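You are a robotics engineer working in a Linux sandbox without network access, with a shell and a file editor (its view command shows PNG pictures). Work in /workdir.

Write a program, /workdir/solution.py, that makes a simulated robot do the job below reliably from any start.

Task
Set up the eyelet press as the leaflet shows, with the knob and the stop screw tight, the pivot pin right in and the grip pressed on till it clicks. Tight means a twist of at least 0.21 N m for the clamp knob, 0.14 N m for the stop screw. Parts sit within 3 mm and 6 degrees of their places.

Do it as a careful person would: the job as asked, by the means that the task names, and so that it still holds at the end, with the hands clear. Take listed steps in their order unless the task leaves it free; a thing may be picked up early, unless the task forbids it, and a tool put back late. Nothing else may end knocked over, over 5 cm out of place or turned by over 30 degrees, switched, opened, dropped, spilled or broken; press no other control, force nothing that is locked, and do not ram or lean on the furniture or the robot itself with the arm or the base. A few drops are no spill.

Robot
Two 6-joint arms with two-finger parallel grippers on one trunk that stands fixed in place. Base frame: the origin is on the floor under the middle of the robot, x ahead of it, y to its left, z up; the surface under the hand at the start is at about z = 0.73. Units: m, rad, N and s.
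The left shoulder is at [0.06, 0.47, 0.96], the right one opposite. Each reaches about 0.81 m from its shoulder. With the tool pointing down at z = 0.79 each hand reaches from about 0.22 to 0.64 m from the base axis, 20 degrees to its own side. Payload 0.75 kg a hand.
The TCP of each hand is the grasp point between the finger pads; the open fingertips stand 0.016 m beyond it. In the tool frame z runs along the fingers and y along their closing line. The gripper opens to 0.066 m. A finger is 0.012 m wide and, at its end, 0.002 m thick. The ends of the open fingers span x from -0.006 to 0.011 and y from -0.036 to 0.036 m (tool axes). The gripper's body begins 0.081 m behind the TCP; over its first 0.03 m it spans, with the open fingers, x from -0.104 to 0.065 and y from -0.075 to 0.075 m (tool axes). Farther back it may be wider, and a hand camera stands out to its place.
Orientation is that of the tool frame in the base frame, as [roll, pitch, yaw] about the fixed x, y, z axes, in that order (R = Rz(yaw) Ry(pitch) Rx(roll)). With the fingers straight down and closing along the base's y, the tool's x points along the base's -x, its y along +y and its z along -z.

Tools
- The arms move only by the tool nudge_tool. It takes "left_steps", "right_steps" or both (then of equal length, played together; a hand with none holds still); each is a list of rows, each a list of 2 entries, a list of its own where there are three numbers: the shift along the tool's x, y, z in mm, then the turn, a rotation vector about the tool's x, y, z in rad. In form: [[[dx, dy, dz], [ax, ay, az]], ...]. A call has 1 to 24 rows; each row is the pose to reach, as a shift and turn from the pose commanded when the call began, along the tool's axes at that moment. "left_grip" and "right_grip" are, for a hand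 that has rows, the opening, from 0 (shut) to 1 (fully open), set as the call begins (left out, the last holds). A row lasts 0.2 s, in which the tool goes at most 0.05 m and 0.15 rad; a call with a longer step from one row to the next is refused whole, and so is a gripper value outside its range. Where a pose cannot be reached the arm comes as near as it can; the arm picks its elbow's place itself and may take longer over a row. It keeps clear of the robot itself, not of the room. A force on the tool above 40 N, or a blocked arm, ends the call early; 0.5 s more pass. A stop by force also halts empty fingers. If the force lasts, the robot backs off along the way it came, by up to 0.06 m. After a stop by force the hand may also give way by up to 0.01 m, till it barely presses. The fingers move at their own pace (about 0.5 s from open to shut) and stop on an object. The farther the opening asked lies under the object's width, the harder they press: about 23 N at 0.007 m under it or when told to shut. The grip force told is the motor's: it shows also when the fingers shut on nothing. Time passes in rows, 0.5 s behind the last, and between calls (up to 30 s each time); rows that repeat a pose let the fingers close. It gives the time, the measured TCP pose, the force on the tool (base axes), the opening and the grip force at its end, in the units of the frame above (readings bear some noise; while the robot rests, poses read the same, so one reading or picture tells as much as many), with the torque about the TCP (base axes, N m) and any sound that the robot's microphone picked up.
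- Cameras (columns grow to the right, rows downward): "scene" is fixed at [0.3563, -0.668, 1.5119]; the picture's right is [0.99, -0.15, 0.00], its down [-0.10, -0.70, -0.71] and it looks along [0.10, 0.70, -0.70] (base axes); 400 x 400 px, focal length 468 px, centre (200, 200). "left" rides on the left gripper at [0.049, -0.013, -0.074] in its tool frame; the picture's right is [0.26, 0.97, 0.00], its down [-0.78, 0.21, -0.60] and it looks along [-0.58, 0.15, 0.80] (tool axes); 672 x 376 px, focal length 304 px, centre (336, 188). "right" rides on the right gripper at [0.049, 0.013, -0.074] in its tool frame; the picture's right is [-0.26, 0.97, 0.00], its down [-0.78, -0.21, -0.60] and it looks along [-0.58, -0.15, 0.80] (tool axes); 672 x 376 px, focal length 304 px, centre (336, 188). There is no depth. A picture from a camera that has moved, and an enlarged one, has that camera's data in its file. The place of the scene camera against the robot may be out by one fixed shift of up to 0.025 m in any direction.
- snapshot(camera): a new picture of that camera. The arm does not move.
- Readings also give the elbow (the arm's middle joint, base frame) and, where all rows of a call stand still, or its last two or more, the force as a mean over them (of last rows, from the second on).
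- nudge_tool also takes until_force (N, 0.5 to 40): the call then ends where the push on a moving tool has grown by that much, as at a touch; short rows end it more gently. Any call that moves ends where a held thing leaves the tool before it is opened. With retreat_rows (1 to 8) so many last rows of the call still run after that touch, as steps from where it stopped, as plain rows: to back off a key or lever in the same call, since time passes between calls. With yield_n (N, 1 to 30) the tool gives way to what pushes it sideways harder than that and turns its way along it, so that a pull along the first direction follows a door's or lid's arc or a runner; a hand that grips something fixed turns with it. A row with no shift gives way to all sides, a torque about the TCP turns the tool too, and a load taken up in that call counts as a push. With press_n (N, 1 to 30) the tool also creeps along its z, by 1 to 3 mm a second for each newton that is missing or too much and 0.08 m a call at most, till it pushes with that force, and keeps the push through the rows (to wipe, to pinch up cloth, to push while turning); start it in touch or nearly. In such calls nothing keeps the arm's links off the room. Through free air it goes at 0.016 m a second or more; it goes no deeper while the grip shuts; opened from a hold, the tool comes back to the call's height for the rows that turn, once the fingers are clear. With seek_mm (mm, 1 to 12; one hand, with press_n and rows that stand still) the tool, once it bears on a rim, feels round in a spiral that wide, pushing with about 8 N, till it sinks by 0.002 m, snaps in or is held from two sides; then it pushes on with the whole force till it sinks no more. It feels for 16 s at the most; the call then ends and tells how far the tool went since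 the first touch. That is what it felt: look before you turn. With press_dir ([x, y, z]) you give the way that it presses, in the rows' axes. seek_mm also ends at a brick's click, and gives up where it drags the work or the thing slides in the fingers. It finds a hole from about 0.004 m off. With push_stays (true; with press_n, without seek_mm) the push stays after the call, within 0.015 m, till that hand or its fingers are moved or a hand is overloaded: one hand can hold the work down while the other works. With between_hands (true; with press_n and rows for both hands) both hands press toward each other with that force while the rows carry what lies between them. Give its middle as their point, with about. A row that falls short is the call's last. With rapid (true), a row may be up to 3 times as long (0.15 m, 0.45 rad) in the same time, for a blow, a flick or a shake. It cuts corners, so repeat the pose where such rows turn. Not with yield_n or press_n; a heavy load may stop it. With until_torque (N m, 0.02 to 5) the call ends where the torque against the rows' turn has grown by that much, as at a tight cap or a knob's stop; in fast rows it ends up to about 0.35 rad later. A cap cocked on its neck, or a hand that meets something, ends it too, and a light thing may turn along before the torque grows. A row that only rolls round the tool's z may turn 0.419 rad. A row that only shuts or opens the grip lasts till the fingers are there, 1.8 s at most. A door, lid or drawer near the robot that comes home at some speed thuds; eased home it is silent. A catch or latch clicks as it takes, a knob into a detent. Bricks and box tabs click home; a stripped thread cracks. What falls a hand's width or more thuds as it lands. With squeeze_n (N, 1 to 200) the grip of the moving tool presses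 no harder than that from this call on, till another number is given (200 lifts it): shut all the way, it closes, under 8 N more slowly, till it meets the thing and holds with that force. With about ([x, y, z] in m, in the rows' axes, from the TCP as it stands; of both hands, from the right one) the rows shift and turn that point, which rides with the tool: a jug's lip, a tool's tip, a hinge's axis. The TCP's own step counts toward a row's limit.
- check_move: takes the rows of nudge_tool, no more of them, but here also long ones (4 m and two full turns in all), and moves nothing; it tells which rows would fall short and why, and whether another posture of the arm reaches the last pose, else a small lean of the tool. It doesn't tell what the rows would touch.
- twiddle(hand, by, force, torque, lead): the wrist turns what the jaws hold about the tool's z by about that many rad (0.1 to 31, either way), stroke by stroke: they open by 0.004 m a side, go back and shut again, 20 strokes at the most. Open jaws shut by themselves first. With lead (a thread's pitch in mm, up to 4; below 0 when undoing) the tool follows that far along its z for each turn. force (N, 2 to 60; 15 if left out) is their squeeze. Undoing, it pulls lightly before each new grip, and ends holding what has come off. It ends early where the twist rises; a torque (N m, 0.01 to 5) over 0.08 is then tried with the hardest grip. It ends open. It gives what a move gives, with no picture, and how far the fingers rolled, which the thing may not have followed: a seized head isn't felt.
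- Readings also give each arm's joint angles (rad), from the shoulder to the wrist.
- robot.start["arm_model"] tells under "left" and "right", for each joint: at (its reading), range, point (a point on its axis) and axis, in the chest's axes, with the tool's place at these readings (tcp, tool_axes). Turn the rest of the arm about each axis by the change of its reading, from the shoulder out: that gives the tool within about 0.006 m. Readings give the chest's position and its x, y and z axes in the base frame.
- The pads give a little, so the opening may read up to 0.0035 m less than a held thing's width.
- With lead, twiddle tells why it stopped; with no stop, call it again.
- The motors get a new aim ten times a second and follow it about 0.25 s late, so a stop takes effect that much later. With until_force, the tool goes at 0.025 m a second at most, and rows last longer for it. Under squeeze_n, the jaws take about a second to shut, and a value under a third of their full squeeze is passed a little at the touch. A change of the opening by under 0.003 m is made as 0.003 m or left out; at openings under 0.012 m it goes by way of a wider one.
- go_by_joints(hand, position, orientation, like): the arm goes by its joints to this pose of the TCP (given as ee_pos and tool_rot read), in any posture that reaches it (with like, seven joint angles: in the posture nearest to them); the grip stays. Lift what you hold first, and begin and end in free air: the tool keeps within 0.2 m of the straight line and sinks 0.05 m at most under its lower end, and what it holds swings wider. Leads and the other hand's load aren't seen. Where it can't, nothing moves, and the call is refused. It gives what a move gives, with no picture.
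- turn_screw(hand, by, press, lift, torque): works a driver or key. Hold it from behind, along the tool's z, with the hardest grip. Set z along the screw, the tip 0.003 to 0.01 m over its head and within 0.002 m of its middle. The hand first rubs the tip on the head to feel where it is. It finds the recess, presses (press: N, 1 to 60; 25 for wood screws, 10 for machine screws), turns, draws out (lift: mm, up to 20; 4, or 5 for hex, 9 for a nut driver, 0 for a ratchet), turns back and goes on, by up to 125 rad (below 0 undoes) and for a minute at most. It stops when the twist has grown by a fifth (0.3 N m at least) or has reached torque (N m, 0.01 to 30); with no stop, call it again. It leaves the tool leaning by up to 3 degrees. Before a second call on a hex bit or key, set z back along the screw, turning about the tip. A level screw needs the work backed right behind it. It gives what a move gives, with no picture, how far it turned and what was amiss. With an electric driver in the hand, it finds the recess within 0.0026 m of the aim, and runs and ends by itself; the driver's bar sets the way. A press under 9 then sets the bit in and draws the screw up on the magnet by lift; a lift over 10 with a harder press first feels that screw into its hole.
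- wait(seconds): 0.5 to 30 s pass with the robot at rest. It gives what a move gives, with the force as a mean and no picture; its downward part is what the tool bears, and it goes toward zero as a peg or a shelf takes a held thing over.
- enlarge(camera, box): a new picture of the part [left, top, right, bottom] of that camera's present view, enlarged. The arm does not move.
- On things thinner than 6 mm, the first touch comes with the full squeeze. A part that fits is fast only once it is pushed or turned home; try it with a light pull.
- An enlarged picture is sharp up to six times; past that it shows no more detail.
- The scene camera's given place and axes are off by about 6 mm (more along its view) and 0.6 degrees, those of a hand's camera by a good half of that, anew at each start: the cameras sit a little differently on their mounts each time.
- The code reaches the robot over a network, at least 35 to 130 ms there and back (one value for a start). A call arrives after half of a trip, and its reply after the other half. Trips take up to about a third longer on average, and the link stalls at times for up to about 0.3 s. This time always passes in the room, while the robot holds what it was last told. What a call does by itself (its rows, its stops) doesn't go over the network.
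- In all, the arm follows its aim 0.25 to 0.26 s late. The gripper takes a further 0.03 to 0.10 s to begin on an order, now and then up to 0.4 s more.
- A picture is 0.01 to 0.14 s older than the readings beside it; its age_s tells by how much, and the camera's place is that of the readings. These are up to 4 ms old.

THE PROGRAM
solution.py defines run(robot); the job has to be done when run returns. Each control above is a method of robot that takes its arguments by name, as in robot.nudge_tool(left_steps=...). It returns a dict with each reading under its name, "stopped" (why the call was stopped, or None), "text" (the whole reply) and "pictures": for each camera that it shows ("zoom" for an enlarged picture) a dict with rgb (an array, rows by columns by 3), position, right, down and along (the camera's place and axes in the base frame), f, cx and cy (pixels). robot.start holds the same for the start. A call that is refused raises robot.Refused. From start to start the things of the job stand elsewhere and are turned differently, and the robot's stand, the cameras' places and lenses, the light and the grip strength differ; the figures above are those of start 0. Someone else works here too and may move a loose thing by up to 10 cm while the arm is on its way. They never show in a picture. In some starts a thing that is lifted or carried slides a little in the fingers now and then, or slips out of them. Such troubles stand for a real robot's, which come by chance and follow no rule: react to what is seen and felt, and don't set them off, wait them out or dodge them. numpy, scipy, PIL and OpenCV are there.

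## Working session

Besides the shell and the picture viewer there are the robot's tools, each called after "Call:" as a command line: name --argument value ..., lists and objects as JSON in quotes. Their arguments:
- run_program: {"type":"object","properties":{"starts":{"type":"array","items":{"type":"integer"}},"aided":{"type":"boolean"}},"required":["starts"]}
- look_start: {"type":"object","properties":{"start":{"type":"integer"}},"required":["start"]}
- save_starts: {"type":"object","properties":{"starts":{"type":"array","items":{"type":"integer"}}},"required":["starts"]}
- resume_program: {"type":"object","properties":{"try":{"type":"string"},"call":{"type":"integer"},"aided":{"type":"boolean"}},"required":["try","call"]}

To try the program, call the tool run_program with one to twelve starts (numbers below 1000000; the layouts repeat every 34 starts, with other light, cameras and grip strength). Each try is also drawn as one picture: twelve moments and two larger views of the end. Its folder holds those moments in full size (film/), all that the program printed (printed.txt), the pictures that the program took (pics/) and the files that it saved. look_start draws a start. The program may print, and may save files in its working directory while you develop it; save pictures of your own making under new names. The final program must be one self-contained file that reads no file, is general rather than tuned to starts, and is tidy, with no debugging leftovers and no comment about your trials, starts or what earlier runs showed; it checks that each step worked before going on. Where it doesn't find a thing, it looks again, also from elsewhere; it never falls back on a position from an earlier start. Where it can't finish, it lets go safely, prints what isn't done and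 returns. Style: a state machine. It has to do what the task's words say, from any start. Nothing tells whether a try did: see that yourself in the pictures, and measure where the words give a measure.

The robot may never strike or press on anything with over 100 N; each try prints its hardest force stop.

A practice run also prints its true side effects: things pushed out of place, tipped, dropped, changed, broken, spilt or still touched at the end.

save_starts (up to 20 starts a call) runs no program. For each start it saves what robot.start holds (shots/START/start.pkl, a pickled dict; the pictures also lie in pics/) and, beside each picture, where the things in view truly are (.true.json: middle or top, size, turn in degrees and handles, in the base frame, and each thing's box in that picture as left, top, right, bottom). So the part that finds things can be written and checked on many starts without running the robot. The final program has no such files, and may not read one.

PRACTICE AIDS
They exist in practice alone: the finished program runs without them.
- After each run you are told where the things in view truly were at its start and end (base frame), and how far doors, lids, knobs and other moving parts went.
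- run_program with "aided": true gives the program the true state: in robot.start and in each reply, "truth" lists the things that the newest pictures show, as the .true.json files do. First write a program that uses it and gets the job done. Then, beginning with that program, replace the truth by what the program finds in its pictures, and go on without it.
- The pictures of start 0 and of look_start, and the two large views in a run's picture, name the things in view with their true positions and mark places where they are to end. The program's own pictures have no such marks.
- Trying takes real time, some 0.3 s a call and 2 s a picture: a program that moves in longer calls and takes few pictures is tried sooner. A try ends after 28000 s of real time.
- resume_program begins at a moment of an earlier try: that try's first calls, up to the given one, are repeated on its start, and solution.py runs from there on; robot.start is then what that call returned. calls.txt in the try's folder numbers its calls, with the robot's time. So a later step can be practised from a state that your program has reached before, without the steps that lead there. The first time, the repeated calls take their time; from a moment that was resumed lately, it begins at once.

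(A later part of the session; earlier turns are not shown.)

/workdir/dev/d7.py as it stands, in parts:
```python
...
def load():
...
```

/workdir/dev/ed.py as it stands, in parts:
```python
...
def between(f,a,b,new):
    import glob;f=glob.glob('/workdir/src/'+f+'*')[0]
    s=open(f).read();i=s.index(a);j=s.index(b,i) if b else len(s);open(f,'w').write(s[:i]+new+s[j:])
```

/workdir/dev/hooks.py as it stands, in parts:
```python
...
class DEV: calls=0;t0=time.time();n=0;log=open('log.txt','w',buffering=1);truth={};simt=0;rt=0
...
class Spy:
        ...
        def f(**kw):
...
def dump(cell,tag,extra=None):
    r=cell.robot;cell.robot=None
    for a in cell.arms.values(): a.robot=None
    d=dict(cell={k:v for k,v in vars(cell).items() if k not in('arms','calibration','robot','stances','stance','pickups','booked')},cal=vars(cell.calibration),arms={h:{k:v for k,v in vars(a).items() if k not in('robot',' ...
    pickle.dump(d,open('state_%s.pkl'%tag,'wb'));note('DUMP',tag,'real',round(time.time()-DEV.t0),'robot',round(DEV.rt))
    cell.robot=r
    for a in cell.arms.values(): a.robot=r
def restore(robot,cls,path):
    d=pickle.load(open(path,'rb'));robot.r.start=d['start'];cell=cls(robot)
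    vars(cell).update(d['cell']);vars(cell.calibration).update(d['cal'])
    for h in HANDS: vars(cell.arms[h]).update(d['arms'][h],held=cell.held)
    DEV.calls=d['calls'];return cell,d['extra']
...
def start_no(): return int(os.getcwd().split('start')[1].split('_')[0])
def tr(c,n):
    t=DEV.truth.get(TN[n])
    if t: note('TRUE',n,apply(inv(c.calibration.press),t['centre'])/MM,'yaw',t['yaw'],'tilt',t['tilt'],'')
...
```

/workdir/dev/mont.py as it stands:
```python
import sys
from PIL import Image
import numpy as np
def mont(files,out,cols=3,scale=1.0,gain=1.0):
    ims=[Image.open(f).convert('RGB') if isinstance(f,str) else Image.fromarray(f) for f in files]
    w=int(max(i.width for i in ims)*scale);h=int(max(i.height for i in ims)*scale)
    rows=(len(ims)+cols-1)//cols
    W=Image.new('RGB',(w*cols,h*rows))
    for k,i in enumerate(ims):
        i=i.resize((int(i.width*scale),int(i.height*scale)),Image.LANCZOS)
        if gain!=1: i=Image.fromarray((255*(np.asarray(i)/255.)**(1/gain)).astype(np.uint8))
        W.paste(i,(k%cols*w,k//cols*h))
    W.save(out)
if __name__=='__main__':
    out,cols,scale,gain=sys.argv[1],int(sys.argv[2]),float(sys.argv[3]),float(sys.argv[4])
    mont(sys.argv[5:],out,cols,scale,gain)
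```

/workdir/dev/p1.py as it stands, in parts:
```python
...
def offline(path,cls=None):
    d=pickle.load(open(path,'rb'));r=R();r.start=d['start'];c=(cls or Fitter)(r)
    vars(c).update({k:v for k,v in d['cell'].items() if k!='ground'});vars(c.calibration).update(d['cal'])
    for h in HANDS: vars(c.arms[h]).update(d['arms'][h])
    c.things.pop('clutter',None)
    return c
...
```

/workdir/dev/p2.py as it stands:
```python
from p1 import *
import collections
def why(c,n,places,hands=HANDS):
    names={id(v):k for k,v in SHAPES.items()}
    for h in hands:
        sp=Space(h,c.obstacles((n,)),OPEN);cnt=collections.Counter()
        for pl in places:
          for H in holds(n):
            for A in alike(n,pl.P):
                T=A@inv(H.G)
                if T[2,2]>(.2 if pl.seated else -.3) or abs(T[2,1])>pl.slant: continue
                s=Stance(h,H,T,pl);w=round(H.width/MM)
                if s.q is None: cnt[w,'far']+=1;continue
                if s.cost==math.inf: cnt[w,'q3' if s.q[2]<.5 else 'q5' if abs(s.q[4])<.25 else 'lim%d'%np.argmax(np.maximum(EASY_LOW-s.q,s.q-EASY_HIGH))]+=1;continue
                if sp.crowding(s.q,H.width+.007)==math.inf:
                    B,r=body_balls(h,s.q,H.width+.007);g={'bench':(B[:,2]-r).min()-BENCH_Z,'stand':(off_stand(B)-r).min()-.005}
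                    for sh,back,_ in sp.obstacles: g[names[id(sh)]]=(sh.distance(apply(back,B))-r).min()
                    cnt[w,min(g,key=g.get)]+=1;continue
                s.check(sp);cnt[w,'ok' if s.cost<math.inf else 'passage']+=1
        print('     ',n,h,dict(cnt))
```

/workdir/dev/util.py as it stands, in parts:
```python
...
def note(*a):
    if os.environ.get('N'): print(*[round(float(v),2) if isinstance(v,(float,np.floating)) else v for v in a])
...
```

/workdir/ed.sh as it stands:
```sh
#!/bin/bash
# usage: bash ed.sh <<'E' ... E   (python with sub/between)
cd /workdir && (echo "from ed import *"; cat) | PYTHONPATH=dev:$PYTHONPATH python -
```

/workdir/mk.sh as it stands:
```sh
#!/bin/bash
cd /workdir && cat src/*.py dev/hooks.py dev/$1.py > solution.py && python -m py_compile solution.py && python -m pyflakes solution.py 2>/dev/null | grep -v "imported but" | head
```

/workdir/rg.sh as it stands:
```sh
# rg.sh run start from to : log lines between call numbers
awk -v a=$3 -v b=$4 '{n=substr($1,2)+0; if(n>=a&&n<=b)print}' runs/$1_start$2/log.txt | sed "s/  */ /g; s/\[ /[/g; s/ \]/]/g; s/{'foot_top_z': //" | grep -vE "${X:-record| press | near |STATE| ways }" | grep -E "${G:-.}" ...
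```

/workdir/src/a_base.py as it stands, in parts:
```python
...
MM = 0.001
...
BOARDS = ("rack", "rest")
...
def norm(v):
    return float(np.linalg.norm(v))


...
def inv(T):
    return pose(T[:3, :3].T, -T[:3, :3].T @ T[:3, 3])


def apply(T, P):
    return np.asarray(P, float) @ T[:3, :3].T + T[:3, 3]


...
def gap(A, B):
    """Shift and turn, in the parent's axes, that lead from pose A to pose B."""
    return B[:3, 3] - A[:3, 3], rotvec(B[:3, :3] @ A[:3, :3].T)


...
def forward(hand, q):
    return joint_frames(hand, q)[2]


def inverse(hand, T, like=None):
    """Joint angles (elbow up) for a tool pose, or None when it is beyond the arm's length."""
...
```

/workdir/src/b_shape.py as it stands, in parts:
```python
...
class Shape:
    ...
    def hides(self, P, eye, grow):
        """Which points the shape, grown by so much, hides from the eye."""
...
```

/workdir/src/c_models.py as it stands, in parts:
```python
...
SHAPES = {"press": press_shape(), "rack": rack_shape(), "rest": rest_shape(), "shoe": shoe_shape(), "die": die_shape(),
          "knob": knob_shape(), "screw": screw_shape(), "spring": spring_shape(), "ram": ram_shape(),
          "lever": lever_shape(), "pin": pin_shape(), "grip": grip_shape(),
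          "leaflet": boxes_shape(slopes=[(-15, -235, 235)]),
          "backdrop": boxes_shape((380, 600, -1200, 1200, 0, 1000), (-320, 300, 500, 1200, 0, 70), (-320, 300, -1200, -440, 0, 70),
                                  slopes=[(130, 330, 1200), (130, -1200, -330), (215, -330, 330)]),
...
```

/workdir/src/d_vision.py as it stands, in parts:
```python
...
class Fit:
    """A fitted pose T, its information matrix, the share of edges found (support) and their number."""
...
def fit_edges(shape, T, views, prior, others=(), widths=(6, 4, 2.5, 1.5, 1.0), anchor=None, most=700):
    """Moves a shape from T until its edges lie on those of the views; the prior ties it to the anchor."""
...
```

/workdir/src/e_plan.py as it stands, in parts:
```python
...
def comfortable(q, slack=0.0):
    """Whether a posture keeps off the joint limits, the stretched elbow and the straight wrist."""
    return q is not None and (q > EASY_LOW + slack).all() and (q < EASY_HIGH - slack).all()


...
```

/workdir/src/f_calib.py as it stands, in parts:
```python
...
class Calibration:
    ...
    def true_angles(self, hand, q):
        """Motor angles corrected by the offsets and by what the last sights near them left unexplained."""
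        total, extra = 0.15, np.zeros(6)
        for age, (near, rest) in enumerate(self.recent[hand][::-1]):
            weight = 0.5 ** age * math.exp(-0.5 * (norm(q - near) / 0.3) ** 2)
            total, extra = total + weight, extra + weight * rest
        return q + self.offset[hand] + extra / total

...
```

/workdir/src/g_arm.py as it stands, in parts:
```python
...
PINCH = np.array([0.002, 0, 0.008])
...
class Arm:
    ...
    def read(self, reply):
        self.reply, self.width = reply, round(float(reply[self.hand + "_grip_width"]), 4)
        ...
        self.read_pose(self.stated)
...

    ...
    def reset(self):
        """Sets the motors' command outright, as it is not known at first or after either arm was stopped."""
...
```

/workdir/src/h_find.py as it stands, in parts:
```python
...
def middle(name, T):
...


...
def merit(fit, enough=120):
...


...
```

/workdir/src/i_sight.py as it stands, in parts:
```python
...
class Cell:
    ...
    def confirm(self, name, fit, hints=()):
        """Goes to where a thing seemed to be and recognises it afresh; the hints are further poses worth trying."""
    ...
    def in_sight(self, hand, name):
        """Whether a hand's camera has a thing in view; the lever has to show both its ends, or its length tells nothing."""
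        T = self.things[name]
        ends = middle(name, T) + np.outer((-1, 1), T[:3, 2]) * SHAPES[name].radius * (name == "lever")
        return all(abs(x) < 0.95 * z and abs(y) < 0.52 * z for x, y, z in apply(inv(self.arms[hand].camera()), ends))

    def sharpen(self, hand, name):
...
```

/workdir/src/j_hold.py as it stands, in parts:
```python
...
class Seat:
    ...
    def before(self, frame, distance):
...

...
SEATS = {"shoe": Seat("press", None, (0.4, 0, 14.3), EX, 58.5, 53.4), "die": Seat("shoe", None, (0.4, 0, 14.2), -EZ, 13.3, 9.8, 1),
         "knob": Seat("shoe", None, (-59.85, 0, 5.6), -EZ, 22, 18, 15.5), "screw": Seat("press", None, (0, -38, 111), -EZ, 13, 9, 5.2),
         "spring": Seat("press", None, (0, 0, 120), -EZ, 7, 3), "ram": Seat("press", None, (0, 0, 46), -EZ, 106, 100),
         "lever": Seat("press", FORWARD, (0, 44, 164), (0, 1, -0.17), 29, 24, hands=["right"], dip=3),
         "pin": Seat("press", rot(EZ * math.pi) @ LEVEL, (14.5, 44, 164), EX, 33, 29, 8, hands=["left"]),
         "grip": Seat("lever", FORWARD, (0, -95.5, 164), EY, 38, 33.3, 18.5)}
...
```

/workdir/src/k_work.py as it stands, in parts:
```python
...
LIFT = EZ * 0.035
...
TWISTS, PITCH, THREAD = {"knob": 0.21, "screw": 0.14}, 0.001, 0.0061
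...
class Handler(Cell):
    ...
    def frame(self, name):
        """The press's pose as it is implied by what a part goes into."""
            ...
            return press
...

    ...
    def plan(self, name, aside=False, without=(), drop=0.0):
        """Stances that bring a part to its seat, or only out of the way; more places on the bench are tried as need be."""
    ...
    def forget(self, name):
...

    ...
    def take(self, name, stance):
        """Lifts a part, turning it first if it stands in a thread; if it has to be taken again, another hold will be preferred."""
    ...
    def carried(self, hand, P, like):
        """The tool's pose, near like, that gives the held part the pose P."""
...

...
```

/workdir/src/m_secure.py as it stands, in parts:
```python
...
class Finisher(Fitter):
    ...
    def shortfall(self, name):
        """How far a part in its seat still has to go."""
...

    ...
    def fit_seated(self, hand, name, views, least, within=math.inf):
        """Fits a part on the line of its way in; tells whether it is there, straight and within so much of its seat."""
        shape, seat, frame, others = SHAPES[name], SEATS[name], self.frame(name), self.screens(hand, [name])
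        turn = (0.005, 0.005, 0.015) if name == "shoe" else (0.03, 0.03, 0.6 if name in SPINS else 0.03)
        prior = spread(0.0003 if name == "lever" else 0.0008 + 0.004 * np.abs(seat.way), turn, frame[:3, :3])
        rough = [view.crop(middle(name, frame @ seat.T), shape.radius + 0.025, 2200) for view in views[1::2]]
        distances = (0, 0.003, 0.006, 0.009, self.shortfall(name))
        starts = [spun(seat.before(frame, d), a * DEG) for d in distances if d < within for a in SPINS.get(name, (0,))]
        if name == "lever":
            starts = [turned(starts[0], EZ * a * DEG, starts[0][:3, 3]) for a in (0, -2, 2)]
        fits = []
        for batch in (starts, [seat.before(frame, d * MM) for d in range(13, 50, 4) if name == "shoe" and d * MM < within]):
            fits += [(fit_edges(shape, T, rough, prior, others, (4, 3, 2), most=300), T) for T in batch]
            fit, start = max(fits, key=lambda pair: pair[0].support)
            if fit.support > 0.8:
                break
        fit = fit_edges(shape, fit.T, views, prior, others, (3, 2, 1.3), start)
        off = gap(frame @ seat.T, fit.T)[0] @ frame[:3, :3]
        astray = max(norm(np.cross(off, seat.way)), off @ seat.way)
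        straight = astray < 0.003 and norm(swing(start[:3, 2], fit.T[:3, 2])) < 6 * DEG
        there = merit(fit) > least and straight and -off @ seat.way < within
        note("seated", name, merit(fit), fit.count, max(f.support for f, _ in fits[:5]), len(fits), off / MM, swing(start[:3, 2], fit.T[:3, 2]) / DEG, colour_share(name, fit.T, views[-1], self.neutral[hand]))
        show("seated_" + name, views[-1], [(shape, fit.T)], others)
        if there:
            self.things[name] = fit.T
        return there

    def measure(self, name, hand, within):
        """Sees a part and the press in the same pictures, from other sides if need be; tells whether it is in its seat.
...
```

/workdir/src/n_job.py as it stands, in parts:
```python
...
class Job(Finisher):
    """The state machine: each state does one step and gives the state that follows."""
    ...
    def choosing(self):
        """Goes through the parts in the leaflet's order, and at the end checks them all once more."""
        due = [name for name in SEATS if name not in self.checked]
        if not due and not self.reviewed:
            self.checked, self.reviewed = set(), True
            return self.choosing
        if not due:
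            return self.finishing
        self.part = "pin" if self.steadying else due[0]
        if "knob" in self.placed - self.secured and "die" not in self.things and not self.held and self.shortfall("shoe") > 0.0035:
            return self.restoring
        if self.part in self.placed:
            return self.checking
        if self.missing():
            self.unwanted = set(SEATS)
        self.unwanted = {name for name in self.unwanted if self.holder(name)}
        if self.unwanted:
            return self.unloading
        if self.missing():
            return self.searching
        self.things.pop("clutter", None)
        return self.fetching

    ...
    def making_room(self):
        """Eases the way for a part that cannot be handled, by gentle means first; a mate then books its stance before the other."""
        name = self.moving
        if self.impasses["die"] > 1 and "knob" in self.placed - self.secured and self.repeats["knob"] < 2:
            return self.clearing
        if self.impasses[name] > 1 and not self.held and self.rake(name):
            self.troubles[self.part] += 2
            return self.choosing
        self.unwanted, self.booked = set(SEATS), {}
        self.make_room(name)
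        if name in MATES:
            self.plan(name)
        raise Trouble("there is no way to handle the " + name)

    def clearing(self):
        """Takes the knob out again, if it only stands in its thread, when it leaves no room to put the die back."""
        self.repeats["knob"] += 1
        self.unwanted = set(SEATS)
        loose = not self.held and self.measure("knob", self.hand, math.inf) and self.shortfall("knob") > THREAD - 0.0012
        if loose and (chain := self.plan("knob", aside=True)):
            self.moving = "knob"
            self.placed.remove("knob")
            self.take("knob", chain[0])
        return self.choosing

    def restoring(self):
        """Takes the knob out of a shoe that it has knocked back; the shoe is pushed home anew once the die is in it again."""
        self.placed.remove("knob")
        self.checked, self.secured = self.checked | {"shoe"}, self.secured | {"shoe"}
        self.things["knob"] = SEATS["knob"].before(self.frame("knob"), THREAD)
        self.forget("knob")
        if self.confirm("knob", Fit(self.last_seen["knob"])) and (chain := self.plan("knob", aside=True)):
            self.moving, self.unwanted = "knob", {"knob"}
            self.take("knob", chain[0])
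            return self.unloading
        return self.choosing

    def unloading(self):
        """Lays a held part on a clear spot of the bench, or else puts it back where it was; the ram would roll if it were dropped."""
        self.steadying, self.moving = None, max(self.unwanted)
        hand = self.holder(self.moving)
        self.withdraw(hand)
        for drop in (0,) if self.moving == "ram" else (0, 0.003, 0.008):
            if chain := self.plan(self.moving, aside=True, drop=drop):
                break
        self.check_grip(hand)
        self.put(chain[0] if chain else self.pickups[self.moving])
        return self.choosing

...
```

```bash
cd /workdir && mkdir -p pics && d=runs/071_start294/dbg; python dev/mont.py pics/m1.png 2 0.75 0.6 $d/0324_096* $d/0330_098* $d/0338_102* $d/0344_103*
```

```text
(no output)
```

View /workdir/pics/m1.png

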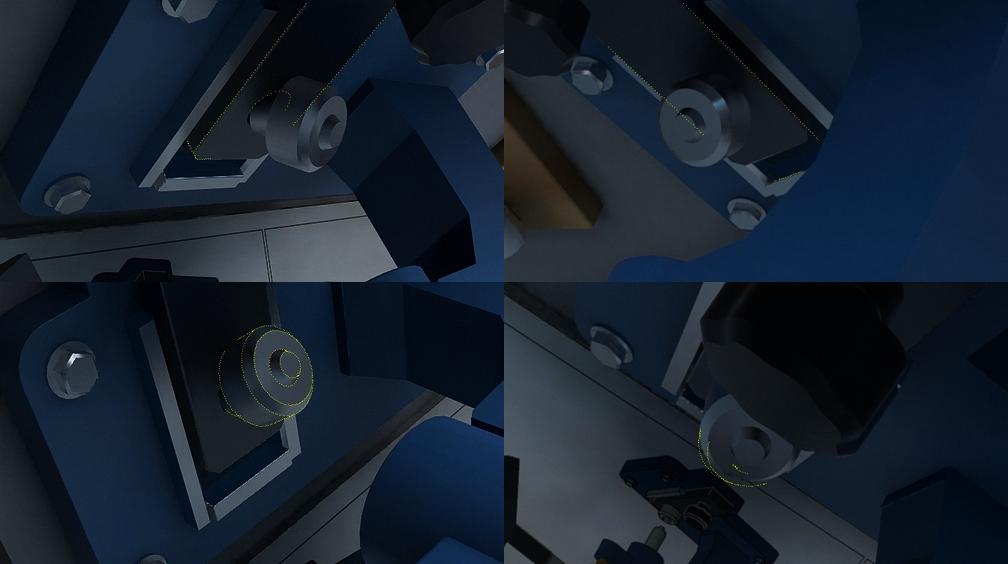

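```bash
cd /workdir && bash ed.sh <<'E'
sub('m_','''            fit, start = max(fits, key=lambda pair: pair[0].support)
            if fit.support > 0.8:
                break
        fit = fit_edges(shape, fit.T, views, prior, others, (3, 2, 1.3), start)
''','''            fits.sort(key=lambda pair: -pair[0].support)
            if fits[0][0].support > 0.8:
                break
        fits = [(fit_edges(shape, fit.T, views, prior, others, (3, 2, 1.3), T), T) for fit, T in fits[:5 if name == "shoe" else 1]]
        fit, start = max(fits, key=lambda pair: pair[0].support)
''')
sub('i_','''        """Whether a hand's camera has a thing in view; the lever has to show both its ends, or its length tells nothing."""
        T = self.things[name]
        ends = middle(name, T) + np.outer((-1, 1), T[:3, 2]) * SHAPES[name].radius * (name == "lever")
        return all(abs(x) < 0.95 * z and abs(y) < 0.52 * z for x, y, z in apply(inv(self.arms[hand].camera()), ends))
''','''        """Whether a hand's camera has enough of a thing in view; the lever has to show both its ends, or its length tells nothing."""
        shape, T, camera = SHAPES[name], self.things[name], self.arms[hand].camera()
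        ends = middle(name, T) + np.outer((-1, 1), T[:3, 2]) * shape.radius * (name == "lever")
        P, screens = apply(T, shape.P[::len(shape.P) // 40]), self.screens(hand, (name, "shoe") + BOARDS)
        hidden = np.any([screen.hides(apply(inv(S), P), apply(inv(S), camera[:3, 3]), 0) for screen, S in screens], axis=0)
        note("  in sight", name, hidden.mean())
        return hidden.mean() < 0.6 and all(abs(x) < 0.95 * z and abs(y) < 0.52 * z for x, y, z in apply(inv(camera), ends))
''')
sub('n_','''        if "knob" in self.placed - self.secured and "die" not in self.things and not self.held and self.shortfall("shoe") > 0.0035:
            return self.restoring
''','''        if "knob" in self.placed - self.secured and "die" not in self.placed and not self.held:
            return self.restoring
''')
sub('n_','''        if self.impasses["die"] > 1 and "knob" in self.placed - self.secured and self.repeats["knob"] < 2:
            return self.clearing
''','')
between('n_','    def clearing(self):','    def unloading(self):','''    def restoring(self):
        """Takes out a knob that has jolted the die from its seat; a shoe that it knocked back is pushed home once the die is in again."""
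        self.things["knob"] = SEATS["knob"].before(self.calibration.press, THREAD)
        self.measure("shoe", self.hand, math.inf)
        self.things["knob"] = SEATS["knob"].before(self.frame("knob"), THREAD)
        self.forget("knob")
        self.placed.remove("knob")
        self.checked, self.secured = self.checked | {"shoe"}, self.secured | {"shoe"}
        return self.choosing

''')
E
W=110 X="record| press | near | ways |drift|gauge|inspect|STATE|seated|TRUE|at part" bash rg.sh 071 295 505 850 | awk '{k=$2; if((k=="step"||k=="cradle")&&k==p){n++; last=$0} else {if(n>0)print "   ..." last; n=0; print}; p=k}' | head -70
```

```text
[508] MOVED lever by [2.18 0.48 -5.] tilt 89 90 since 507
[509] MOVED lever by [2.43 1.45 -3.] tilt 90 90 since 508
[513] PLAN lever l c3.3+7.3 t0 | l c2.2+7.3 t0 | r c3.5+2.3 t10 | r c3.1+2.3 t89
[516] MOVED lever by [57.17 -39.15 0.] tilt 90 90 since 515
[520] gripped lever 0 25.7
[520] TROUBLE the fingers missed the lever 
[523] PLAN lever l c5.8+2.3 t8 | l c2.1+2.3 t0 | r c3.5+2.3 t10 | r c3.1+2.3 t89
[525] try lever 0.586 388 0.976 False False False [294.82 167.4 736.11] -0.0248
[525] TROUBLE the lever is not where it was 
[527] try lever 0.626 257 0.972 False False False [305.7 156.98 737.26] 1.19
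[527] PLAN lever l c1.8+3.3 t0 | l c2.2+3.3 t0 | r c3.5+2.3 t10 | r c3.1+2.3 t89
[534] gripped lever 15.4 33.1
[536] PLAN lever l c4.4+0.0 t1 | r c3.5+2.3 t10 | r c3.1+2.3 t89
[548] PLAN pin l c1.1+1.0 t0 | l c0.4+1.0 t15
[557] gripped pin 16.6 32.9
[559] PLAN lever r c1.4+2.9 t7 | r c2.8+2.9 t89
[575] gripped lever 15.4 32.5
[577] PLAN lever r c3.1+0.0 t89
[593] step 19.5 0 19.2 [-1.52 -0.19 -1.13]
   ...[617] step -2 3 2.47 [5.67 -0.16 -0.92]
[618] cradle [-2.78 -2.63 -2.04]
   ...[622] cradle [-4.53 -7.56 0.54]
[622] PLAN pin l c1.0+0.0 t30
[633] step 24.5 0 25.1 [-0. -0.42 0.18]
   ...[637] step 12.2 7 17.9 [-0. -1.79 -1.43]
[639] cradle [3.88 -7.55 3.04]
   ...[645] cradle [7.01 -6.29 3.9]
[650] step 24.5 0 27 [-0. -0.27 0.28]
   ...[654] step 12.2 7 18 [-0. -1.99 -2.12]
[656] cradle [6.8 -7.75 3.85]
   ...[666] cradle [3.91 -7.03 1.81]
[669] step 24.5 0 26.8 [-0. -0.23 -0.]
   ...[673] step 12.2 7 18.5 [-0. -1.49 -1.36]
[675] cradle [3.35 -11.05 1.86]
   ...[687] cradle [8.44 -10.43 1.28]
[688] TEXT ['right hand out of reach, approached as far as the arm can: row 4 (row 4: joint 2 at its end (1 is
[691] cradle [8.29 -10.55 0.01]
   ...[693] cradle [8.81 -10.45 0.18]
[694] TEXT ['right hand out of reach, approached as far as the arm can: row 5 (row 5: joint 2 at its end (1 is
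[697] cradle [9.09 -10.63 0.37]
[698] TEXT ['right hand out of reach, approached as far as the arm can: row 6 (row 6: joint 2 at its end (1 is
[701] cradle [8.87 -10.66 0.46]
[704] step 24.5 0 26.5 [-0. 0.22 0.84]
   ...[708] step 12.2 7 17.7 [-0. -1.87 -2.07]
[710] cradle [10.04 -15.91 0.3]
   ...[713] cradle [3.84 -15.06 -0.74]
[718] step 24.5 0 27.3 [-0. 0.61 -0.01]
   ...[723] step 12.2 7 18.9 [-0. -1.84 -1.78]
[725] cradle [4.09 -11.84 -0.59]
   ...[736] cradle [4.62 -11.86 -0.52]
[741] step 24.5 0 26.9 [-0. 0.1 1.]
   ...[745] step 12.2 7 18.6 [-0. -1.62 -2.14]
[747] cradle [3.39 -13.36 -0.8]
   ...[758] cradle [3.4 -13.45 -0.78]
[763] step 24.5 0 29.9 [-0. -0.48 -0.48]
   ...[774] step 12.2 7 19.4 [-0. -1.22 -0.92]
[776] cradle [3.41 -9.96 -0.94]
   ...[787] cradle [3.51 -10.01 -0.84]
[792] step 24.5 0 30.3 [-0. -0.79 -1.23]
   ...[805] step 12.2 7 17.7 [-0. -2.01 -0.74]
[807] cradle [3.36 -14.93 -1.19]
   ...[818] cradle [3.29 -15. -1.13]
[818] TROUBLE the pin does not go in 
[833] MOVED pin by [0. 0. -1.] tilt 85 81 since 832
[841] TROUBLE the right arm cannot follow a line 
[844] TROUBLE the right arm cannot follow a line 
[847] TROUBLE the right arm cannot follow a line 
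[850] TROUBLE the right arm cannot follow a line 
```

```bash
cd /workdir && bash ed.sh <<'E'
sub('n_','''        if "knob" in self.placed - self.secured and "die" not in self.placed and not self.held:
            return self.restoring
''','''        jolted = "knob" in self.placed - self.secured and "die" not in self.placed and ("die" in self.things or self.searches["die"])
        if jolted and not self.held and self.repeats["knob"] < 4:
            return self.restoring
''')
between('n_','    def restoring(self):','    def unloading(self):','''    def restoring(self):
        """Takes out a knob that has jolted the die from its seat; a shoe that it knocked back is pushed home once the die is in again."""
        self.repeats["knob"] += 1
        self.things["knob"] = SEATS["knob"].before(self.frame("knob"), THREAD)
        self.measure("shoe", self.hand, math.inf)
        self.checked, self.secured = self.checked | {"shoe"}, self.secured | {"shoe"}
        self.placed.remove("knob")
        self.forget("knob")
        if self.confirm("knob", Fit(SEATS["knob"].before(self.frame("knob"), THREAD))) and (chain := self.plan("knob", aside=True)):
            self.moving, self.unwanted = "knob", {"knob"}
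            self.take("knob", chain[0])
            return self.unloading
        return self.choosing

''')
E
./mk.sh t10; W=150 X="record| press | near | ways " bash rg.sh 071 295 834 844 | head -20; cd dev; python - <<'E'
from p2 import *
c=offline('../runs/071_start295/state_end.pkl',Job)
M=pickle.load(open('../runs/071_start295/moves.pkl','rb'))
for m in M:
    if m['n'] in range(836,846) or m['n'] in range(588,594):
        h=m['hand'];q=c.calibration.true_angles(h,m['q']);T=forward(h,q);print(m['n'],h,q,np.round(apply(T,PINCH)/MM),T[:3,2],T[:3,1])
E
cd ..; W=130 X="record| press | near | ways |STATE" bash rg.sh 071 295 577 612 | head -30
```

```text
[835] STATE choosing lever
[835] STATE unloading lever
[841] inspect lever 0.637 308 [-0.07 0.2 0.16] [0.32 -1.06 -1.35] 15.4
[841] TROUBLE the right arm cannot follow a line 
[841] STATE recovering lever
[842] STATE choosing lever
[842] STATE unloading lever
[844] inspect lever 0.64 308 [-0.06 -0.05 0.23] [-0. -0.16 -0.01] 15.4
[844] TROUBLE the right arm cannot follow a line 
[844] STATE recovering lever
588 left [ 0.84  0.14  1.74 -0.31  1.26  1.3 ] [364. 218. 960.] [ 0.23  0.17 -0.96] [-0.37  0.93  0.08]
591 right [ 1.14  0.88  1.41 -2.23  0.94  0.88] [454.  67. 903.] [ 0.9   0.43 -0.02] [ 0.   -0.06 -1.  ]
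592 right [ 1.14  0.88  1.41 -2.23  0.95  0.88] [453.  67. 905.] [ 0.9   0.43 -0.01] [ 0.01 -0.05 -1.  ]
593 right [ 1.15  0.9   1.37 -2.2   0.94  0.85] [451.  76. 902.] [ 0.9   0.43 -0.02] [ 0.   -0.06 -1.  ]
837 left [-0.51 -0.5   2.    0.    1.59  0.01] [ 248.  573. 1066.] [ 0.05  0.02 -1.  ] [-0.49  0.87 -0.  ]
840 right [1.2  1.   0.89 0.03 1.07 0.17] [274.  96. 774.] [ 0.04  0.18 -0.98] [-0.85  0.52  0.05]
843 right [1.2  1.   0.89 0.03 1.08 0.16] [275.  96. 775.] [ 0.04  0.18 -0.98] [-0.86  0.51  0.06]
[577] inspect lever 0.645 274 [-0.17 -0.34 -1.36] [-0.03 1.71 -0.15] 15.4
[577] PLAN lever r c3.1+0.0 t89
[583] inspect lever 0.737 270 [-0.26 0.46 -0.91] [0.03 -0.44 0.15] 15.4
[585] inspect lever 0.829 215 [0.05 -0.08 0.24] [0.01 -0.07 0.05] 15.4
[585] drift [-0.09 -0.02 0.09] off [-1.4 -0.89 -5.26]
[590] gauge 0.724 174 [0.26 -1.36 -15.13] [0.74 0.73 0.72 0.71 0.69 0.66 0.65 0.62 0.63 0.63 0.61 0.6 0.59 0.51 0.48]
[590] drift [-0.84 -0.96 -0.28] off [-0.69 -0.52 -3.08]
[593] step 19.5 0 19.2 [-1.52 -0.19 -1.13]
[594] step 12.3 0 12 [-0.17 -0.21 -1.26]
[595] step 5.17 0 8.53 [2.27 -0.24 -1.42]
[596] step 5.17 3 8.55 [3.07 -0.3 -1.75]
[598] inspect lever 0.793 203 [-0.21 0.12 -0.62] [-0.07 -1.5 -0.36] 15.4
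[598] drift [-0.31 0.11 0.04] off [-1.03 -0.79 -4.62]
[600] gauge 0.579 167 [0.76 -2.82 8.04] [0.59 0.58 0.57 0.55 0.54 0.54 0.52 0.56 0.56 0.57 0.58 0.57 0.5 0.54 0.49]
[600] drift [-1.86 -0.22 -1.3] off [0.68 -0.71 -4.19]
[603] step 19.5 0 18.9 [-0.97 -0.24 -1.39]
[604] step 12.3 0 17.1 [4.69 -0.33 -1.92]
[605] step 12.3 3 17 [4.91 -0.35 -2.06]
[607] inspect lever 0.815 213 [-0. -0.12 -0.06] [0.07 0.25 0.38] 15.4
[607] drift [-0.14 0.03 0.19] off [1.2 -0.77 -4.55]
[609] gauge 0.699 170 [-0.18 0.49 -15.] [0.69 0.7 0.7 0.68 0.67 0.65 0.64 0.62 0.64 0.64 0.6 0.62 0.57 0.54 0.52]
[609] drift [0.22 0.13 0.46] off [0.92 -0.49 -2.89]
```

```bash
cd /workdir && sed -n 24,46p src/l_fit.py; sed -n 68,79p src/l_fit.py; sed -n 108,201p src/l_fit.py; sed -n 273,304p src/l_fit.py
```

```text
    def release(self, stance):
        """How far before its seat a stance has the part."""
        return SEATS[self.held[stance.hand][0]].entry - norm(stance.place.exits[0])

    def target(self, stance, distance):
        """The tool's pose that holds the part so far before its seat.

        A part that meets a rim skids the way that the arm gives, so it is aimed a little to the other side of its hole.
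        """
        arm, name = self.arms[stance.hand], self.held[stance.hand][0]
        seat, frame = SEATS[name], self.frame(name)
        P = seat.offered(frame, distance)
        skid = skid_way(stance.hand, arm.q, P[:3, 3], frame[:3, :3] @ seat.way) * 0.0008 * (distance > seat.rim - 0.0046)
        return shifted(self.carried(stance.hand, P, stance.T), arm.drift - skid)

    def misfit(self, hand):
        """How far the held part is from its seat: along its way in, and across it."""
        name, G = self.held[hand]
        frame, seat = self.frame(name), SEATS[name]
        way, place = frame[:3, :3] @ seat.way, shifted(frame @ seat.T, self.arms[hand].drift)
        d = gap(matched(name, self.arms[hand].tool() @ G, place), place)[0]
        return d @ way, d - way * (d @ way)

    def gauge_lever(self, hand, view):
        """Finds in a side view how far the lever sticks out of the fingers, which that hand's own camera cannot tell."""
        tool, others = self.arms[hand].tool(), self.screens(OTHER[hand], ["lever"])
        T = tool @ self.held[hand][1]
        fits = [fit_edges(SHAPES["lever"], shifted(T, T[:3, 2] * d * MM), [view], spread(0.002, 0.01), others, (6, 4, 2.5, 1.5), most=300)
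                for d in range(-21, 22, 3)]
        fit = max(fits, key=lambda f: merit(f) - 3 * norm(gap(T, f.T)[0]))
        note("gauge", merit(fit), fit.count, gap(T, fit.T)[0] @ T[:3, :3] / MM, np.round([merit(f) for f in fits], 2))
        show("gauge", view, [(SHAPES["lever"], fit.T)], others)
        if merit(fit) > 0.5:
            self.held[hand] = ("lever", inv(tool) @ shifted(T, T[:3, 2] * (gap(T, fit.T)[0] @ T[:3, 2])))

    def sight_seat(self, hand, eye):
        """Sees a held part and its seat in one picture, and so learns how far the arm's readings drift from the truth."""
        arm, (name, G) = self.arms[hand], self.held[hand]
        seat, frame = SEATS[name], self.frame(name)
        mouth, centre = seat.before(frame, seat.rim)[:3, 3], middle(name, arm.tool() @ G)
        view = self.look(eye, (mouth + centre) / 2, max(0.036, norm(mouth - centre) / 2 + 0.02))
        if eye == hand:
            self.check_held(hand, view)
        elif not self.sight_press(eye, [self.look(eye), view]):
            return
        elif name == "lever":
            self.gauge_lever(hand, view.crop(mouth, 0.045, 2500))
        elif name in TWISTS:
            self.gauge_tilt(hand, view.crop(centre, 0.045, 3000))
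        if name == "grip" and abs(unit(mouth - view.T[:3, 3]) @ frame[:3, 0]) < 0.7:
            self.gauge_swing(eye, view.crop(mouth, 0.06, 2500))
        T = arm.tool() @ self.held[hand][1]
        host, host_doubt = self.fit_near(eye, view, seat.host, self.things.get(seat.host, self.calibration.press), mouth)
        part, part_doubt = self.fit_near(eye, view, name, T, matched(name, T, frame @ seat.T)[:3, 3])
        news, noise = host - part - arm.drift, host_doubt + part_doubt
        doubt = self.drift_doubt * max(1, news @ np.linalg.solve(self.drift_doubt + noise, news) / 3)
        gain = doubt @ np.linalg.inv(doubt + noise)
        arm.drift, self.drift_doubt = arm.drift + gain @ news, doubt - gain @ doubt + np.eye(3) * 0.0002 ** 2
        note("drift", arm.drift @ frame[:3, :3] / MM, "off", -self.misfit(hand)[1] @ frame[:3, :3] / MM)

    def broadside(self, hand, name, point):
        """The side from which a hand can well look across a part's way in."""
        side = unit((SHOULDER[hand] - point) * (1, 1, 0)) + 0.65 * EZ
        way = self.frame(name)[:3, :3] @ SEATS[name].way * (1, 1, 0)
        return side - 0.8 * way * (side @ way)

    def watch(self, hand):
        """Brings the other hand's camera to where it sees the held part's way in from another side."""
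        name, other = self.held[hand][0], OTHER[hand]
        mouth = SEATS[name].before(self.frame(name), SEATS[name].entry + 0.004)[:3, 3]
        return other != self.steadying and self.visit(other, mouth, 0.17, self.broadside(other, name, mouth), without=[name], room=0.03)

    def check_room(self, stance):
        """Makes sure that the hand still has room at the seat after the part has swung between its fingers."""
        hand, T = stance.hand, self.target(stance, self.release(stance))
        q, space = inverse(hand, T), self.spaces(self.held[hand][0])[hand]
        if norm(gap(T, stance.T)[1]) > 4 * DEG and (q is None or space.crowding(q, self.arms[hand].width, -0.0015) == math.inf):
            raise Shifted("the " + self.held[hand][0] + " has shifted in the fingers")

    def line_up(self, stance, attempt):
        """Holds the part right before its seat; later attempts try to either side, where the cameras leave the most doubt."""
        hand, arm, name = stance.hand, self.arms[stance.hand], self.held[stance.hand][0]
        arm.drift, self.drift_doubt = np.zeros(3), np.eye(3) * 0.001 ** 2
        self.sight_seat(hand, hand)
        if self.watched is None and (attempt or name == "lever" or np.trace(self.drift_doubt) > 0.0015 ** 2):
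            self.watched = self.watch(hand)
        if self.watched:
            self.sight_seat(hand, OTHER[hand])
        way = self.frame(name)[:3, :3] @ SEATS[name].way
        across = np.eye(3) - np.outer(way, way)
        sizes, axes = np.linalg.eigh(across @ self.drift_doubt @ across)
        outward = axes[:, -1] * np.sign(axes[:, -1] @ (stance.T[:3, 3] - SHOULDER[hand]))
        arm.drift = arm.drift + outward * (-1) ** (attempt + 1) * math.sqrt(attempt // 2 * sizes[-1] * 0.7)
        arm.drift = arm.drift + across @ self.rng.normal(size=3) * 0.0001 * max(attempt - 3, 0)
        self.check_room(stance)
        arm.settle(self.target(stance, SEATS[name].entry), self.held[hand][1][:3, 3], 0.0009, 3)

    def push(self, stance, distance, force=0.0):
        """Moves the held part toward a place on its way in, leaning on it with a force; tells whether the arm was stopped.

        The lever goes a little high, so that its nose clears the edge of the floor between the cheeks.
        """
        arm, name = self.arms[stance.hand], self.held[stance.hand][0]
        way = self.frame(name)[:3, :3] @ SEATS[name].way
        T = shifted(self.target(stance, distance), EZ * 0.0008 * (name == "lever"))
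        stopped = arm.line(T, free=False, pace=0.004, push=way * force)
        along, across = self.misfit(stance.hand)
        note("step", distance / MM, force, along / MM, -across @ self.calibration.press[:3, :3] / MM)
        self.check_grip(stance.hand)
        if along < distance + BLOCKED:
            arm.drift = arm.drift - 0.3 * across * (1, 1, name != "lever")
        return bool(stopped)

    def advance(self, stance):
        """Moves a lined-up part in by steps, a little harder where it sticks; tells whether it went straight in."""
        arm, name = self.arms[stance.hand], self.held[stance.hand][0]
        last, lined_up = self.release(stance) - 0.002, arm.drift
        first = max(SEATS[name].rim - 0.0045, last)
        for distance in np.linspace(first, last, math.ceil((first - last) / 0.009) + 1):
            forces = {"spring": (0,), "knob": (0, 1.5), "lever": (0,) if distance == first else (0, 3), "pin": (0, 4, 7)}
            for force in forces.get(name, (0, 4)):
                if self.push(stance, distance, force) or norm(arm.drift - lined_up) > 0.0025:
                    return False
                if self.misfit(stance.hand)[0] < max(distance, last + 0.0017) + BLOCKED:
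                    break
            else:
                return False
        return True

    def insert(self, stance):
        """Lines a held part up by sight and moves it in, anew whenever it meets the rim; gives the stance in which it ends.

        A screw that does not come out for a new attempt has caught its thread.
        """
        hand, arm, name = stance.hand, self.arms[stance.hand], self.held[stance.hand][0]
        seat, self.watched, depths = SEATS[name], None, itertools.cycle((0.001, 0.0025, -0.001, 0.004))
        finishes = {"knob": self.centre_knob, "screw": self.catch, "lever": self.cradle, "grip": self.slide_on}
        arm.drift, arm.heard, knocks = np.zeros(3), "", arm.knocks
        self.park(OTHER[hand])
        self.travel(hand, inverse(hand, shifted(stance.T, stance.place.exits[-1])))
        self.sight_press(hand, [self.look(hand)])
        self.check_held(hand)
        self.check_room(stance)
        arm.line(self.target(stance, seat.entry))
        self.way_out[hand], self.at_seat = (stance.T, stance.place.exits[0], stance.opening), name
        for attempt in range(10):
            self.line_up(stance, attempt)
            if self.advance(stance) and (after := finishes[name](stance) if name in finishes else stance):
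                return after
            along = self.misfit(hand)[0]
            if name == "ram" and along < GUIDED:
                return stance
            arm.line(shifted(arm.tool(), self.frame(name)[:3, :3] @ seat.way * (along - seat.entry)), free=False, pace=0.006)
            if name in TWISTS and self.misfit(hand)[0] < THREAD + 0.0025:
                self.push(stance, along)
                return stance
            if arm.knocks > knocks + 1:
                break
            if self.steadying and along < seat.rim - 0.005:
                self.cradle(self.stances["lever"], next(depths))
        raise Trouble("the " + name + " does not go in")
```

```bash
cd /workdir && python - <<'E'
import glob,re
for d in sorted(glob.glob('runs/06[3569]_start*')+glob.glob('runs/07*_start*')):
    try: L=open(d+'/log.txt').read().replace('\n ',' ').split('\n')
    except Exception: continue
    out=[];plan=''
    for l in L:
        if 'PLAN lever' in l and l.count('|')==0 and ' t' in l: plan=l.split()[-1]
        m=re.search(r'gauge ([\d.]+) (\d+) \[ *(\S+) +(\S+) +(\S+) *\]',l)
        if m: out.append('%s:%s(%s)'%(plan,round(float(m[5])),m[1][1:4]))
        if 'PLAN pin' in l and out and cr: out.append('cr'+re.sub(' +',' ',cr));cr=''
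        cr=l.split('cradle')[1] if 'cradle' in l else (cr if 'cr' in dir() else '')
    if any(abs(int(o.split(':')[1].split('(')[0]))>3 for o in out if ':' in o) or any(int(o.split(':')[0][1:])>60 for o in out if ':' in o): print(d[5:],*out[:8])
E
d=runs/071_start295/dbg; ls $d | awk -F_ '$1>=583 && $1<=622' | tr '\n' ' '
```

```text
063_start205 t90:-1(.87) cr [ 1.43 -0.49 -0.2 ]
063_start217 t48:0(.46) t48:-1(.43) t48:-4(.41) t46:-3(.83) t46:0(.79) t46:0(.81) cr [-1.47 -0.65 -0.59]
063_start240 t90:-1(.83) cr [ 3.23 -0.36 0.07]
065_start23 t67:-5(.52) cr [ 0.58 -0.22 1.49]
065_start27 t89:-2(.78) cr [-0.66 0.42 -0.56]
066_start57 t89:-1(.76) cr [ 0.09 0.25 -0.78]
066_start61 t89:-2(.77) cr [-0.77 0.26 -0.01]
069_start261 t89:-1(.78) cr [ 1.31 -0.65 0.04]
070_start263 t4:-4(.67) cr [-0.22 0.25 1.54]
070_start265 t89:-1(.72) cr [ 1.51 -1.07 -0.17]
070_start266 t91:-1(.84) cr [-1.93 -0.52 -0.46]
070_start272 t90:-1(.79) cr [ 4.54 -0.29 0.5 ]
070_start273 t90:-1(.86) cr [2.53 0.03 0.63]
070_start274 t90:-2(.74) cr [ 2.13 -0.04 0.01]
071_start276 t25:-1(.68) t25:-5(.33) t25:1(.73) t25:0(.81) t25:0(.79) cr [ 0.88 -0.11 0.05]
071_start277 t90:-2(.79) cr [0.58 0.07 0.3 ]
071_start282 t90:0(.82) cr [ 0.42 -0.99 1.13]
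071_start295 t89:-15(.72) t89:8(.57) t89:-15(.69) cr [-4.53 -7.56 0.54]
0583_113_held_lever.jpg 0585_114_held_lever.jpg 0585_115_near_press.jpg 0585_116_near_lever.jpg 0590_117_gauge.jpg 0590_118_near_press.jpg 0590_119_near_lever.jpg 0598_120_held_lever.jpg 0598_121_near_press.jpg 0598_122_near_lever.jpg 0600_123_gauge.jpg 0600_124_near_press.jpg 0600_125_near_lever.jpg 0607_126_held_lever.jpg 0607_127_near_press.jpg 0607_128_near_lever.jpg 0609_129_gauge.jpg 0609_130_near_press.jpg 0609_131_near_lever.jpg 0618_132_held_lever.jpg 0620_133_held_lever.jpg 0622_134_held_lever.jpg 
```

```bash
cd /workdir && d=runs/071_start295/dbg; python dev/mont.py pics/m1.png 2 0.7 0.7 $d/0583_113* $d/0590_117* $d/0609_129* $d/0622_134*
```

```text
(no output)
```

View /workdir/pics/m1.png

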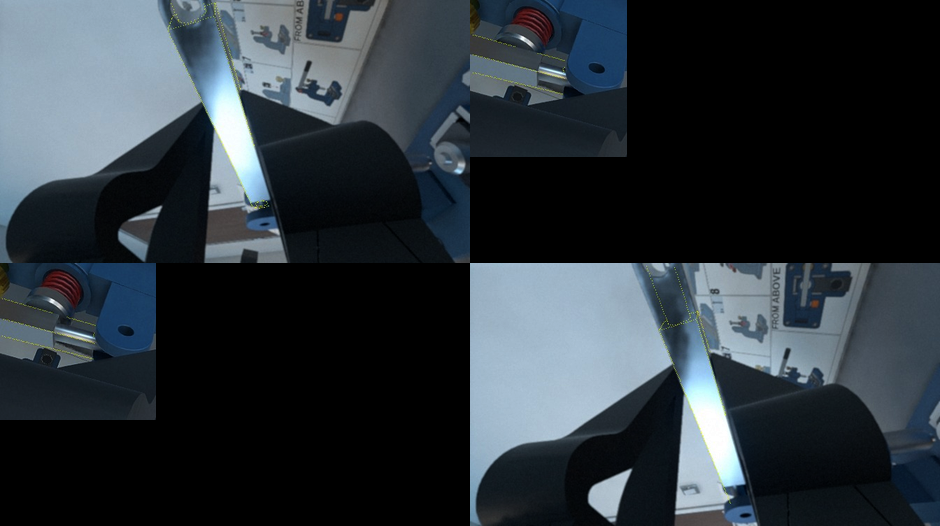

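```bash
cd /workdir && bash ed.sh <<'E'
sub('l_','merit(f) - 3 * norm(gap(T, f.T)[0]))\n        note("gauge", ','merit(f) - 10 * norm(gap(T, f.T)[0]))\n        note("gauge", ')
sub('k_','''        T = self.carried(hand, P, stance.T)
        self.way_out[hand] = (T, LIFT, stance.opening)
''','''        T = self.carried(hand, P, stance.T)
        T = T if comfortable(inverse(hand, T), -0.07) else stance.T
        self.way_out[hand] = (T, LIFT, stance.opening)
''')
sub('n_','''            if chain := self.plan(self.moving, aside=True, drop=drop):
                break
''','''            if chain := self.plan(self.moving, aside=True, drop=drop):
                break
            self.impasses[self.moving] += 1
''')
E
python - <<'E'
import glob,re,numpy as np
R=[]
for d in sorted(glob.glob('/workdir/runs/05*_start*')+glob.glob('/workdir/runs/06[3569]_start*')+glob.glob('/workdir/runs/07*_start*')):
    try: L=open(d+'/log.txt').read().split('\n')
    except Exception: continue
    cr=None
    for i,l in enumerate(L):
        if ' cradle ' in l: cr=[float(x) for x in l.split('cradle')[1].strip(' []').split()]
        if 'STATE inserting lever' in l: cr=None
        if 'STATE inserting pin' in l and cr:
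            n=0
            for m in L[i+1:]:
                if 'STATE' in m: break
                n+='step 24.5 0' in m
            R.append((d[14:],cr,n,'releasing' in m));cr=None
print(len(R),np.percentile([r[1][1] for r in R],[0,2,10,50,100]))
for r in R:
    if r[2]>2 or not r[3] or r[1][1]<-2.5: print(r)
E
```

```text
111 [-7.56 -1.07 -0.7   0.07  2.36]
('070_start275', [-0.35, -0.11, 2.53], 5, True)
('071_start295', [-4.53, -7.56, 0.54], 10, False)
```

```bash
cd /workdir && bash ed.sh <<'E'
sub('l_','return stance if left[2] > -0.003 else None','return stance if left[2] > -0.003 and left @ way < 0.004 else None')
E
sed -n 38,48p dev/hooks.py | cut -c1-260; cat dev/t12.py | cut -c1-220; ls dev/t1[0-9].py
```

```text
    cell.robot=r
    for a in cell.arms.values(): a.robot=r
def restore(robot,cls,path):
    d=pickle.load(open(path,'rb'));robot.r.start=d['start'];cell=cls(robot)
    vars(cell).update(d['cell']);vars(cell.calibration).update(d['cal'])
    for h in HANDS: vars(cell.arms[h]).update(d['arms'][h],held=cell.held)
    DEV.calls=d['calls'];return cell,d['extra']
TN={'die':'eyelet die','knob':'clamp knob','screw':'stop screw','spring':'return spring','ram':'press ram','pin':'pivot pin','grip':'lever grip','lever':'press lever','shoe':'die shoe','rack':'tooling rack','rest':'lever rest'}
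NT={v:k for k,v in TN.items()}
def start_no(): return int(os.getcwd().split('start')[1].split('_')[0])
def tr(c,n):
class DevJob(Job):
    def checking(self):
        n=self.part
        if 'knob' in self.secured: return self.finishing
        try: return Job.checking(self)
        finally: tr(self,n)
def run(robot):
    robot=Spy(robot);now=robot.r.start;R='/workdir/runs/056_start216/'
    c,_=restore(robot,DevJob,R+'state_end.pkl');DEV.cell=c
    s=pickle.load(open(R+'state_sur.pkl','rb'))['cell'];P=c.calibration.press
    for k in ('troubles','repeats','searches','last_seen','brush','unwanted','way_out'): setattr(c,k,s[k])
    c.things=dict(s['things']);c.held.clear();c.unseen=set()
    for n in('shoe','die','knob'): c.things[n]=SEATS[n].before(P,.013*(n=='knob'))
    c.placed={'shoe','die','knob'};c.checked={'shoe'};c.secured={'shoe'};c.hand='left';c.moving='knob';DEV.calls=288
    for a in c.arms.values(): a.read(now);a.knocks=0;a.opening=a.told=a.width;a.reset()
    c.calibrating=c.choosing
    try: c.run()
    except Exception: note(traceback.format_exc());print('CRASH')
    del c.calibrating
    dump(c,'end',DEV.truth)
dev/t10.py
dev/t11.py
dev/t12.py
dev/t13.py
dev/t14.py
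```

```bash
cd /workdir && G="MOVED|releasing knob|checking die" X=zzz W=80 bash rg.sh 066 43 150 330 | tail -12; G="releasing knob|checking die" X=zzz W=80 bash rg.sh 053 73 0 900 | head -4; cat > dev/t15.py <<'E'
class DevJob(Job):
    def checking(self):
        n=self.part
        if 'knob' in self.secured: return self.finishing
        try: return Job.checking(self)
        finally: tr(self,n)
def run(robot):
    robot=Spy(robot);now=robot.r.start;R='/workdir/runs/%s_start%d/'%({216:'056',294:'071',43:'066',73:'053'}[start_no()],start_no())
    c,_=restore(robot,DevJob,R+'state_end.pkl');DEV.cell=c
    s=pickle.load(open(R+'state_sur.pkl','rb'))['cell'];P=c.calibration.press
    for k in ('troubles','repeats','searches','last_seen','unwanted','way_out'): setattr(c,k,s[k])
    c.impasses.clear();c.things=dict(s['things']);c.held.clear();c.unseen=set();c.reviewed=False;c.certainty={}
    for n in('shoe','die','knob'): c.things[n]=SEATS[n].before(P,.013*(n=='knob'))
    c.placed={'shoe','die','knob'};c.checked={'shoe'};c.secured={'shoe'};c.hand='left';c.moving='knob';DEV.calls=300
    for a in c.arms.values(): a.read(now);a.knocks=0;a.opening=a.told=a.width;a.reset()
    c.calibrating=c.choosing
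    try: c.run()
    except Exception: note(traceback.format_exc());print('CRASH')
    del c.calibrating
    dump(c,'end',DEV.truth)
E
./mk.sh t15
```

```text
[155] MOVED knob by [-9.93 5.14 -4.] tilt 90 67 since 154
[158] MOVED shoe by [2.03 1.97 -6.] tilt 0 0 since 157
[158] MOVED knob by [-2.9 7.04 0.] tilt 67 67 since 157
[204] MOVED shoe by [13. -0.19 0.] tilt 0 0 since 203
[231] MOVED die by [7.96 -3.12 0.] tilt 62 60 since 230
[261] STATE checking die
[325] MOVED shoe by [-5. 0.07 0.] tilt 0 0 since 324
[325] MOVED die by [-25.01 -71.65 -15.] tilt 0 60 since 324
[325] STATE releasing knob
[326] STATE checking die
[319] STATE checking die
[371] STATE releasing knob
[374] STATE checking die
[442] STATE releasing knob
```

Call:
resume_program --try "071_start294" --call 321 --aided true

```text
start 294: the program ran to its end; ended at 2394 s after 619 calls; force stops 0; side effects: none; picture: runs/072_start294/film.png
truly, at the start (base frame, m): die shoe middle [0.227, 0.089, 0.735], turned -101.0 degrees; eyelet die middle [0.228, 0.09, 0.752], turned 94.0 degrees; return spring middle [0.276, 0.256, 0.755], turned -16.0 degrees; press ram middle [0.38, 0.23, 0.797], turned -91.0 degrees; press lever middle [0.326, -0.269, 0.762], turned 124.0 degrees; pivot pin middle [0.277, -0.191, 0.755], turned -111.0 degrees; clamp knob middle [0.473, 0.208, 0.744], turned 37.0 degrees; stop screw middle [0.325, 0.107, 0.741], turned 143.0 degrees; lever grip middle [0.243, -0.29, 0.759], turned -111.0 degrees; eyelet press leaflet middle [0.529, -0.103, 0.863], turned -89.0 degrees; tooling rack middle [0.317, 0.204, 0.752], turned -91.0 degrees; lever rest middle [0.287, -0.259, 0.742], turned -111.0 degrees
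truly, at the end (base frame, m): die shoe middle [0.332, -0.074, 0.749], turned -91.0 degrees; eyelet die middle [0.366, -0.075, 0.756], turned 13.0 degrees; return spring middle [0.276, 0.256, 0.755], turned -16.0 degrees; press lever middle [0.326, -0.269, 0.762], turned 116.0 degrees; pivot pin middle [0.277, -0.191, 0.755], turned -111.0 degrees; clamp knob middle [0.306, -0.074, 0.755], turned -86.0 degrees; lever grip middle [0.243, -0.29, 0.759], turned -114.0 degrees; board cover middle [0.319, -0.654, 0.743], turned 0.0 degrees
Trouble while fitting the die: the die is not in its seat
Trouble while fitting the shoe: the shoe is not right in
Trouble while fitting the die: the die is not in its seat
Not fitted, or not confirmed: die, knob, screw, spring, ram, lever, pin, grip
```

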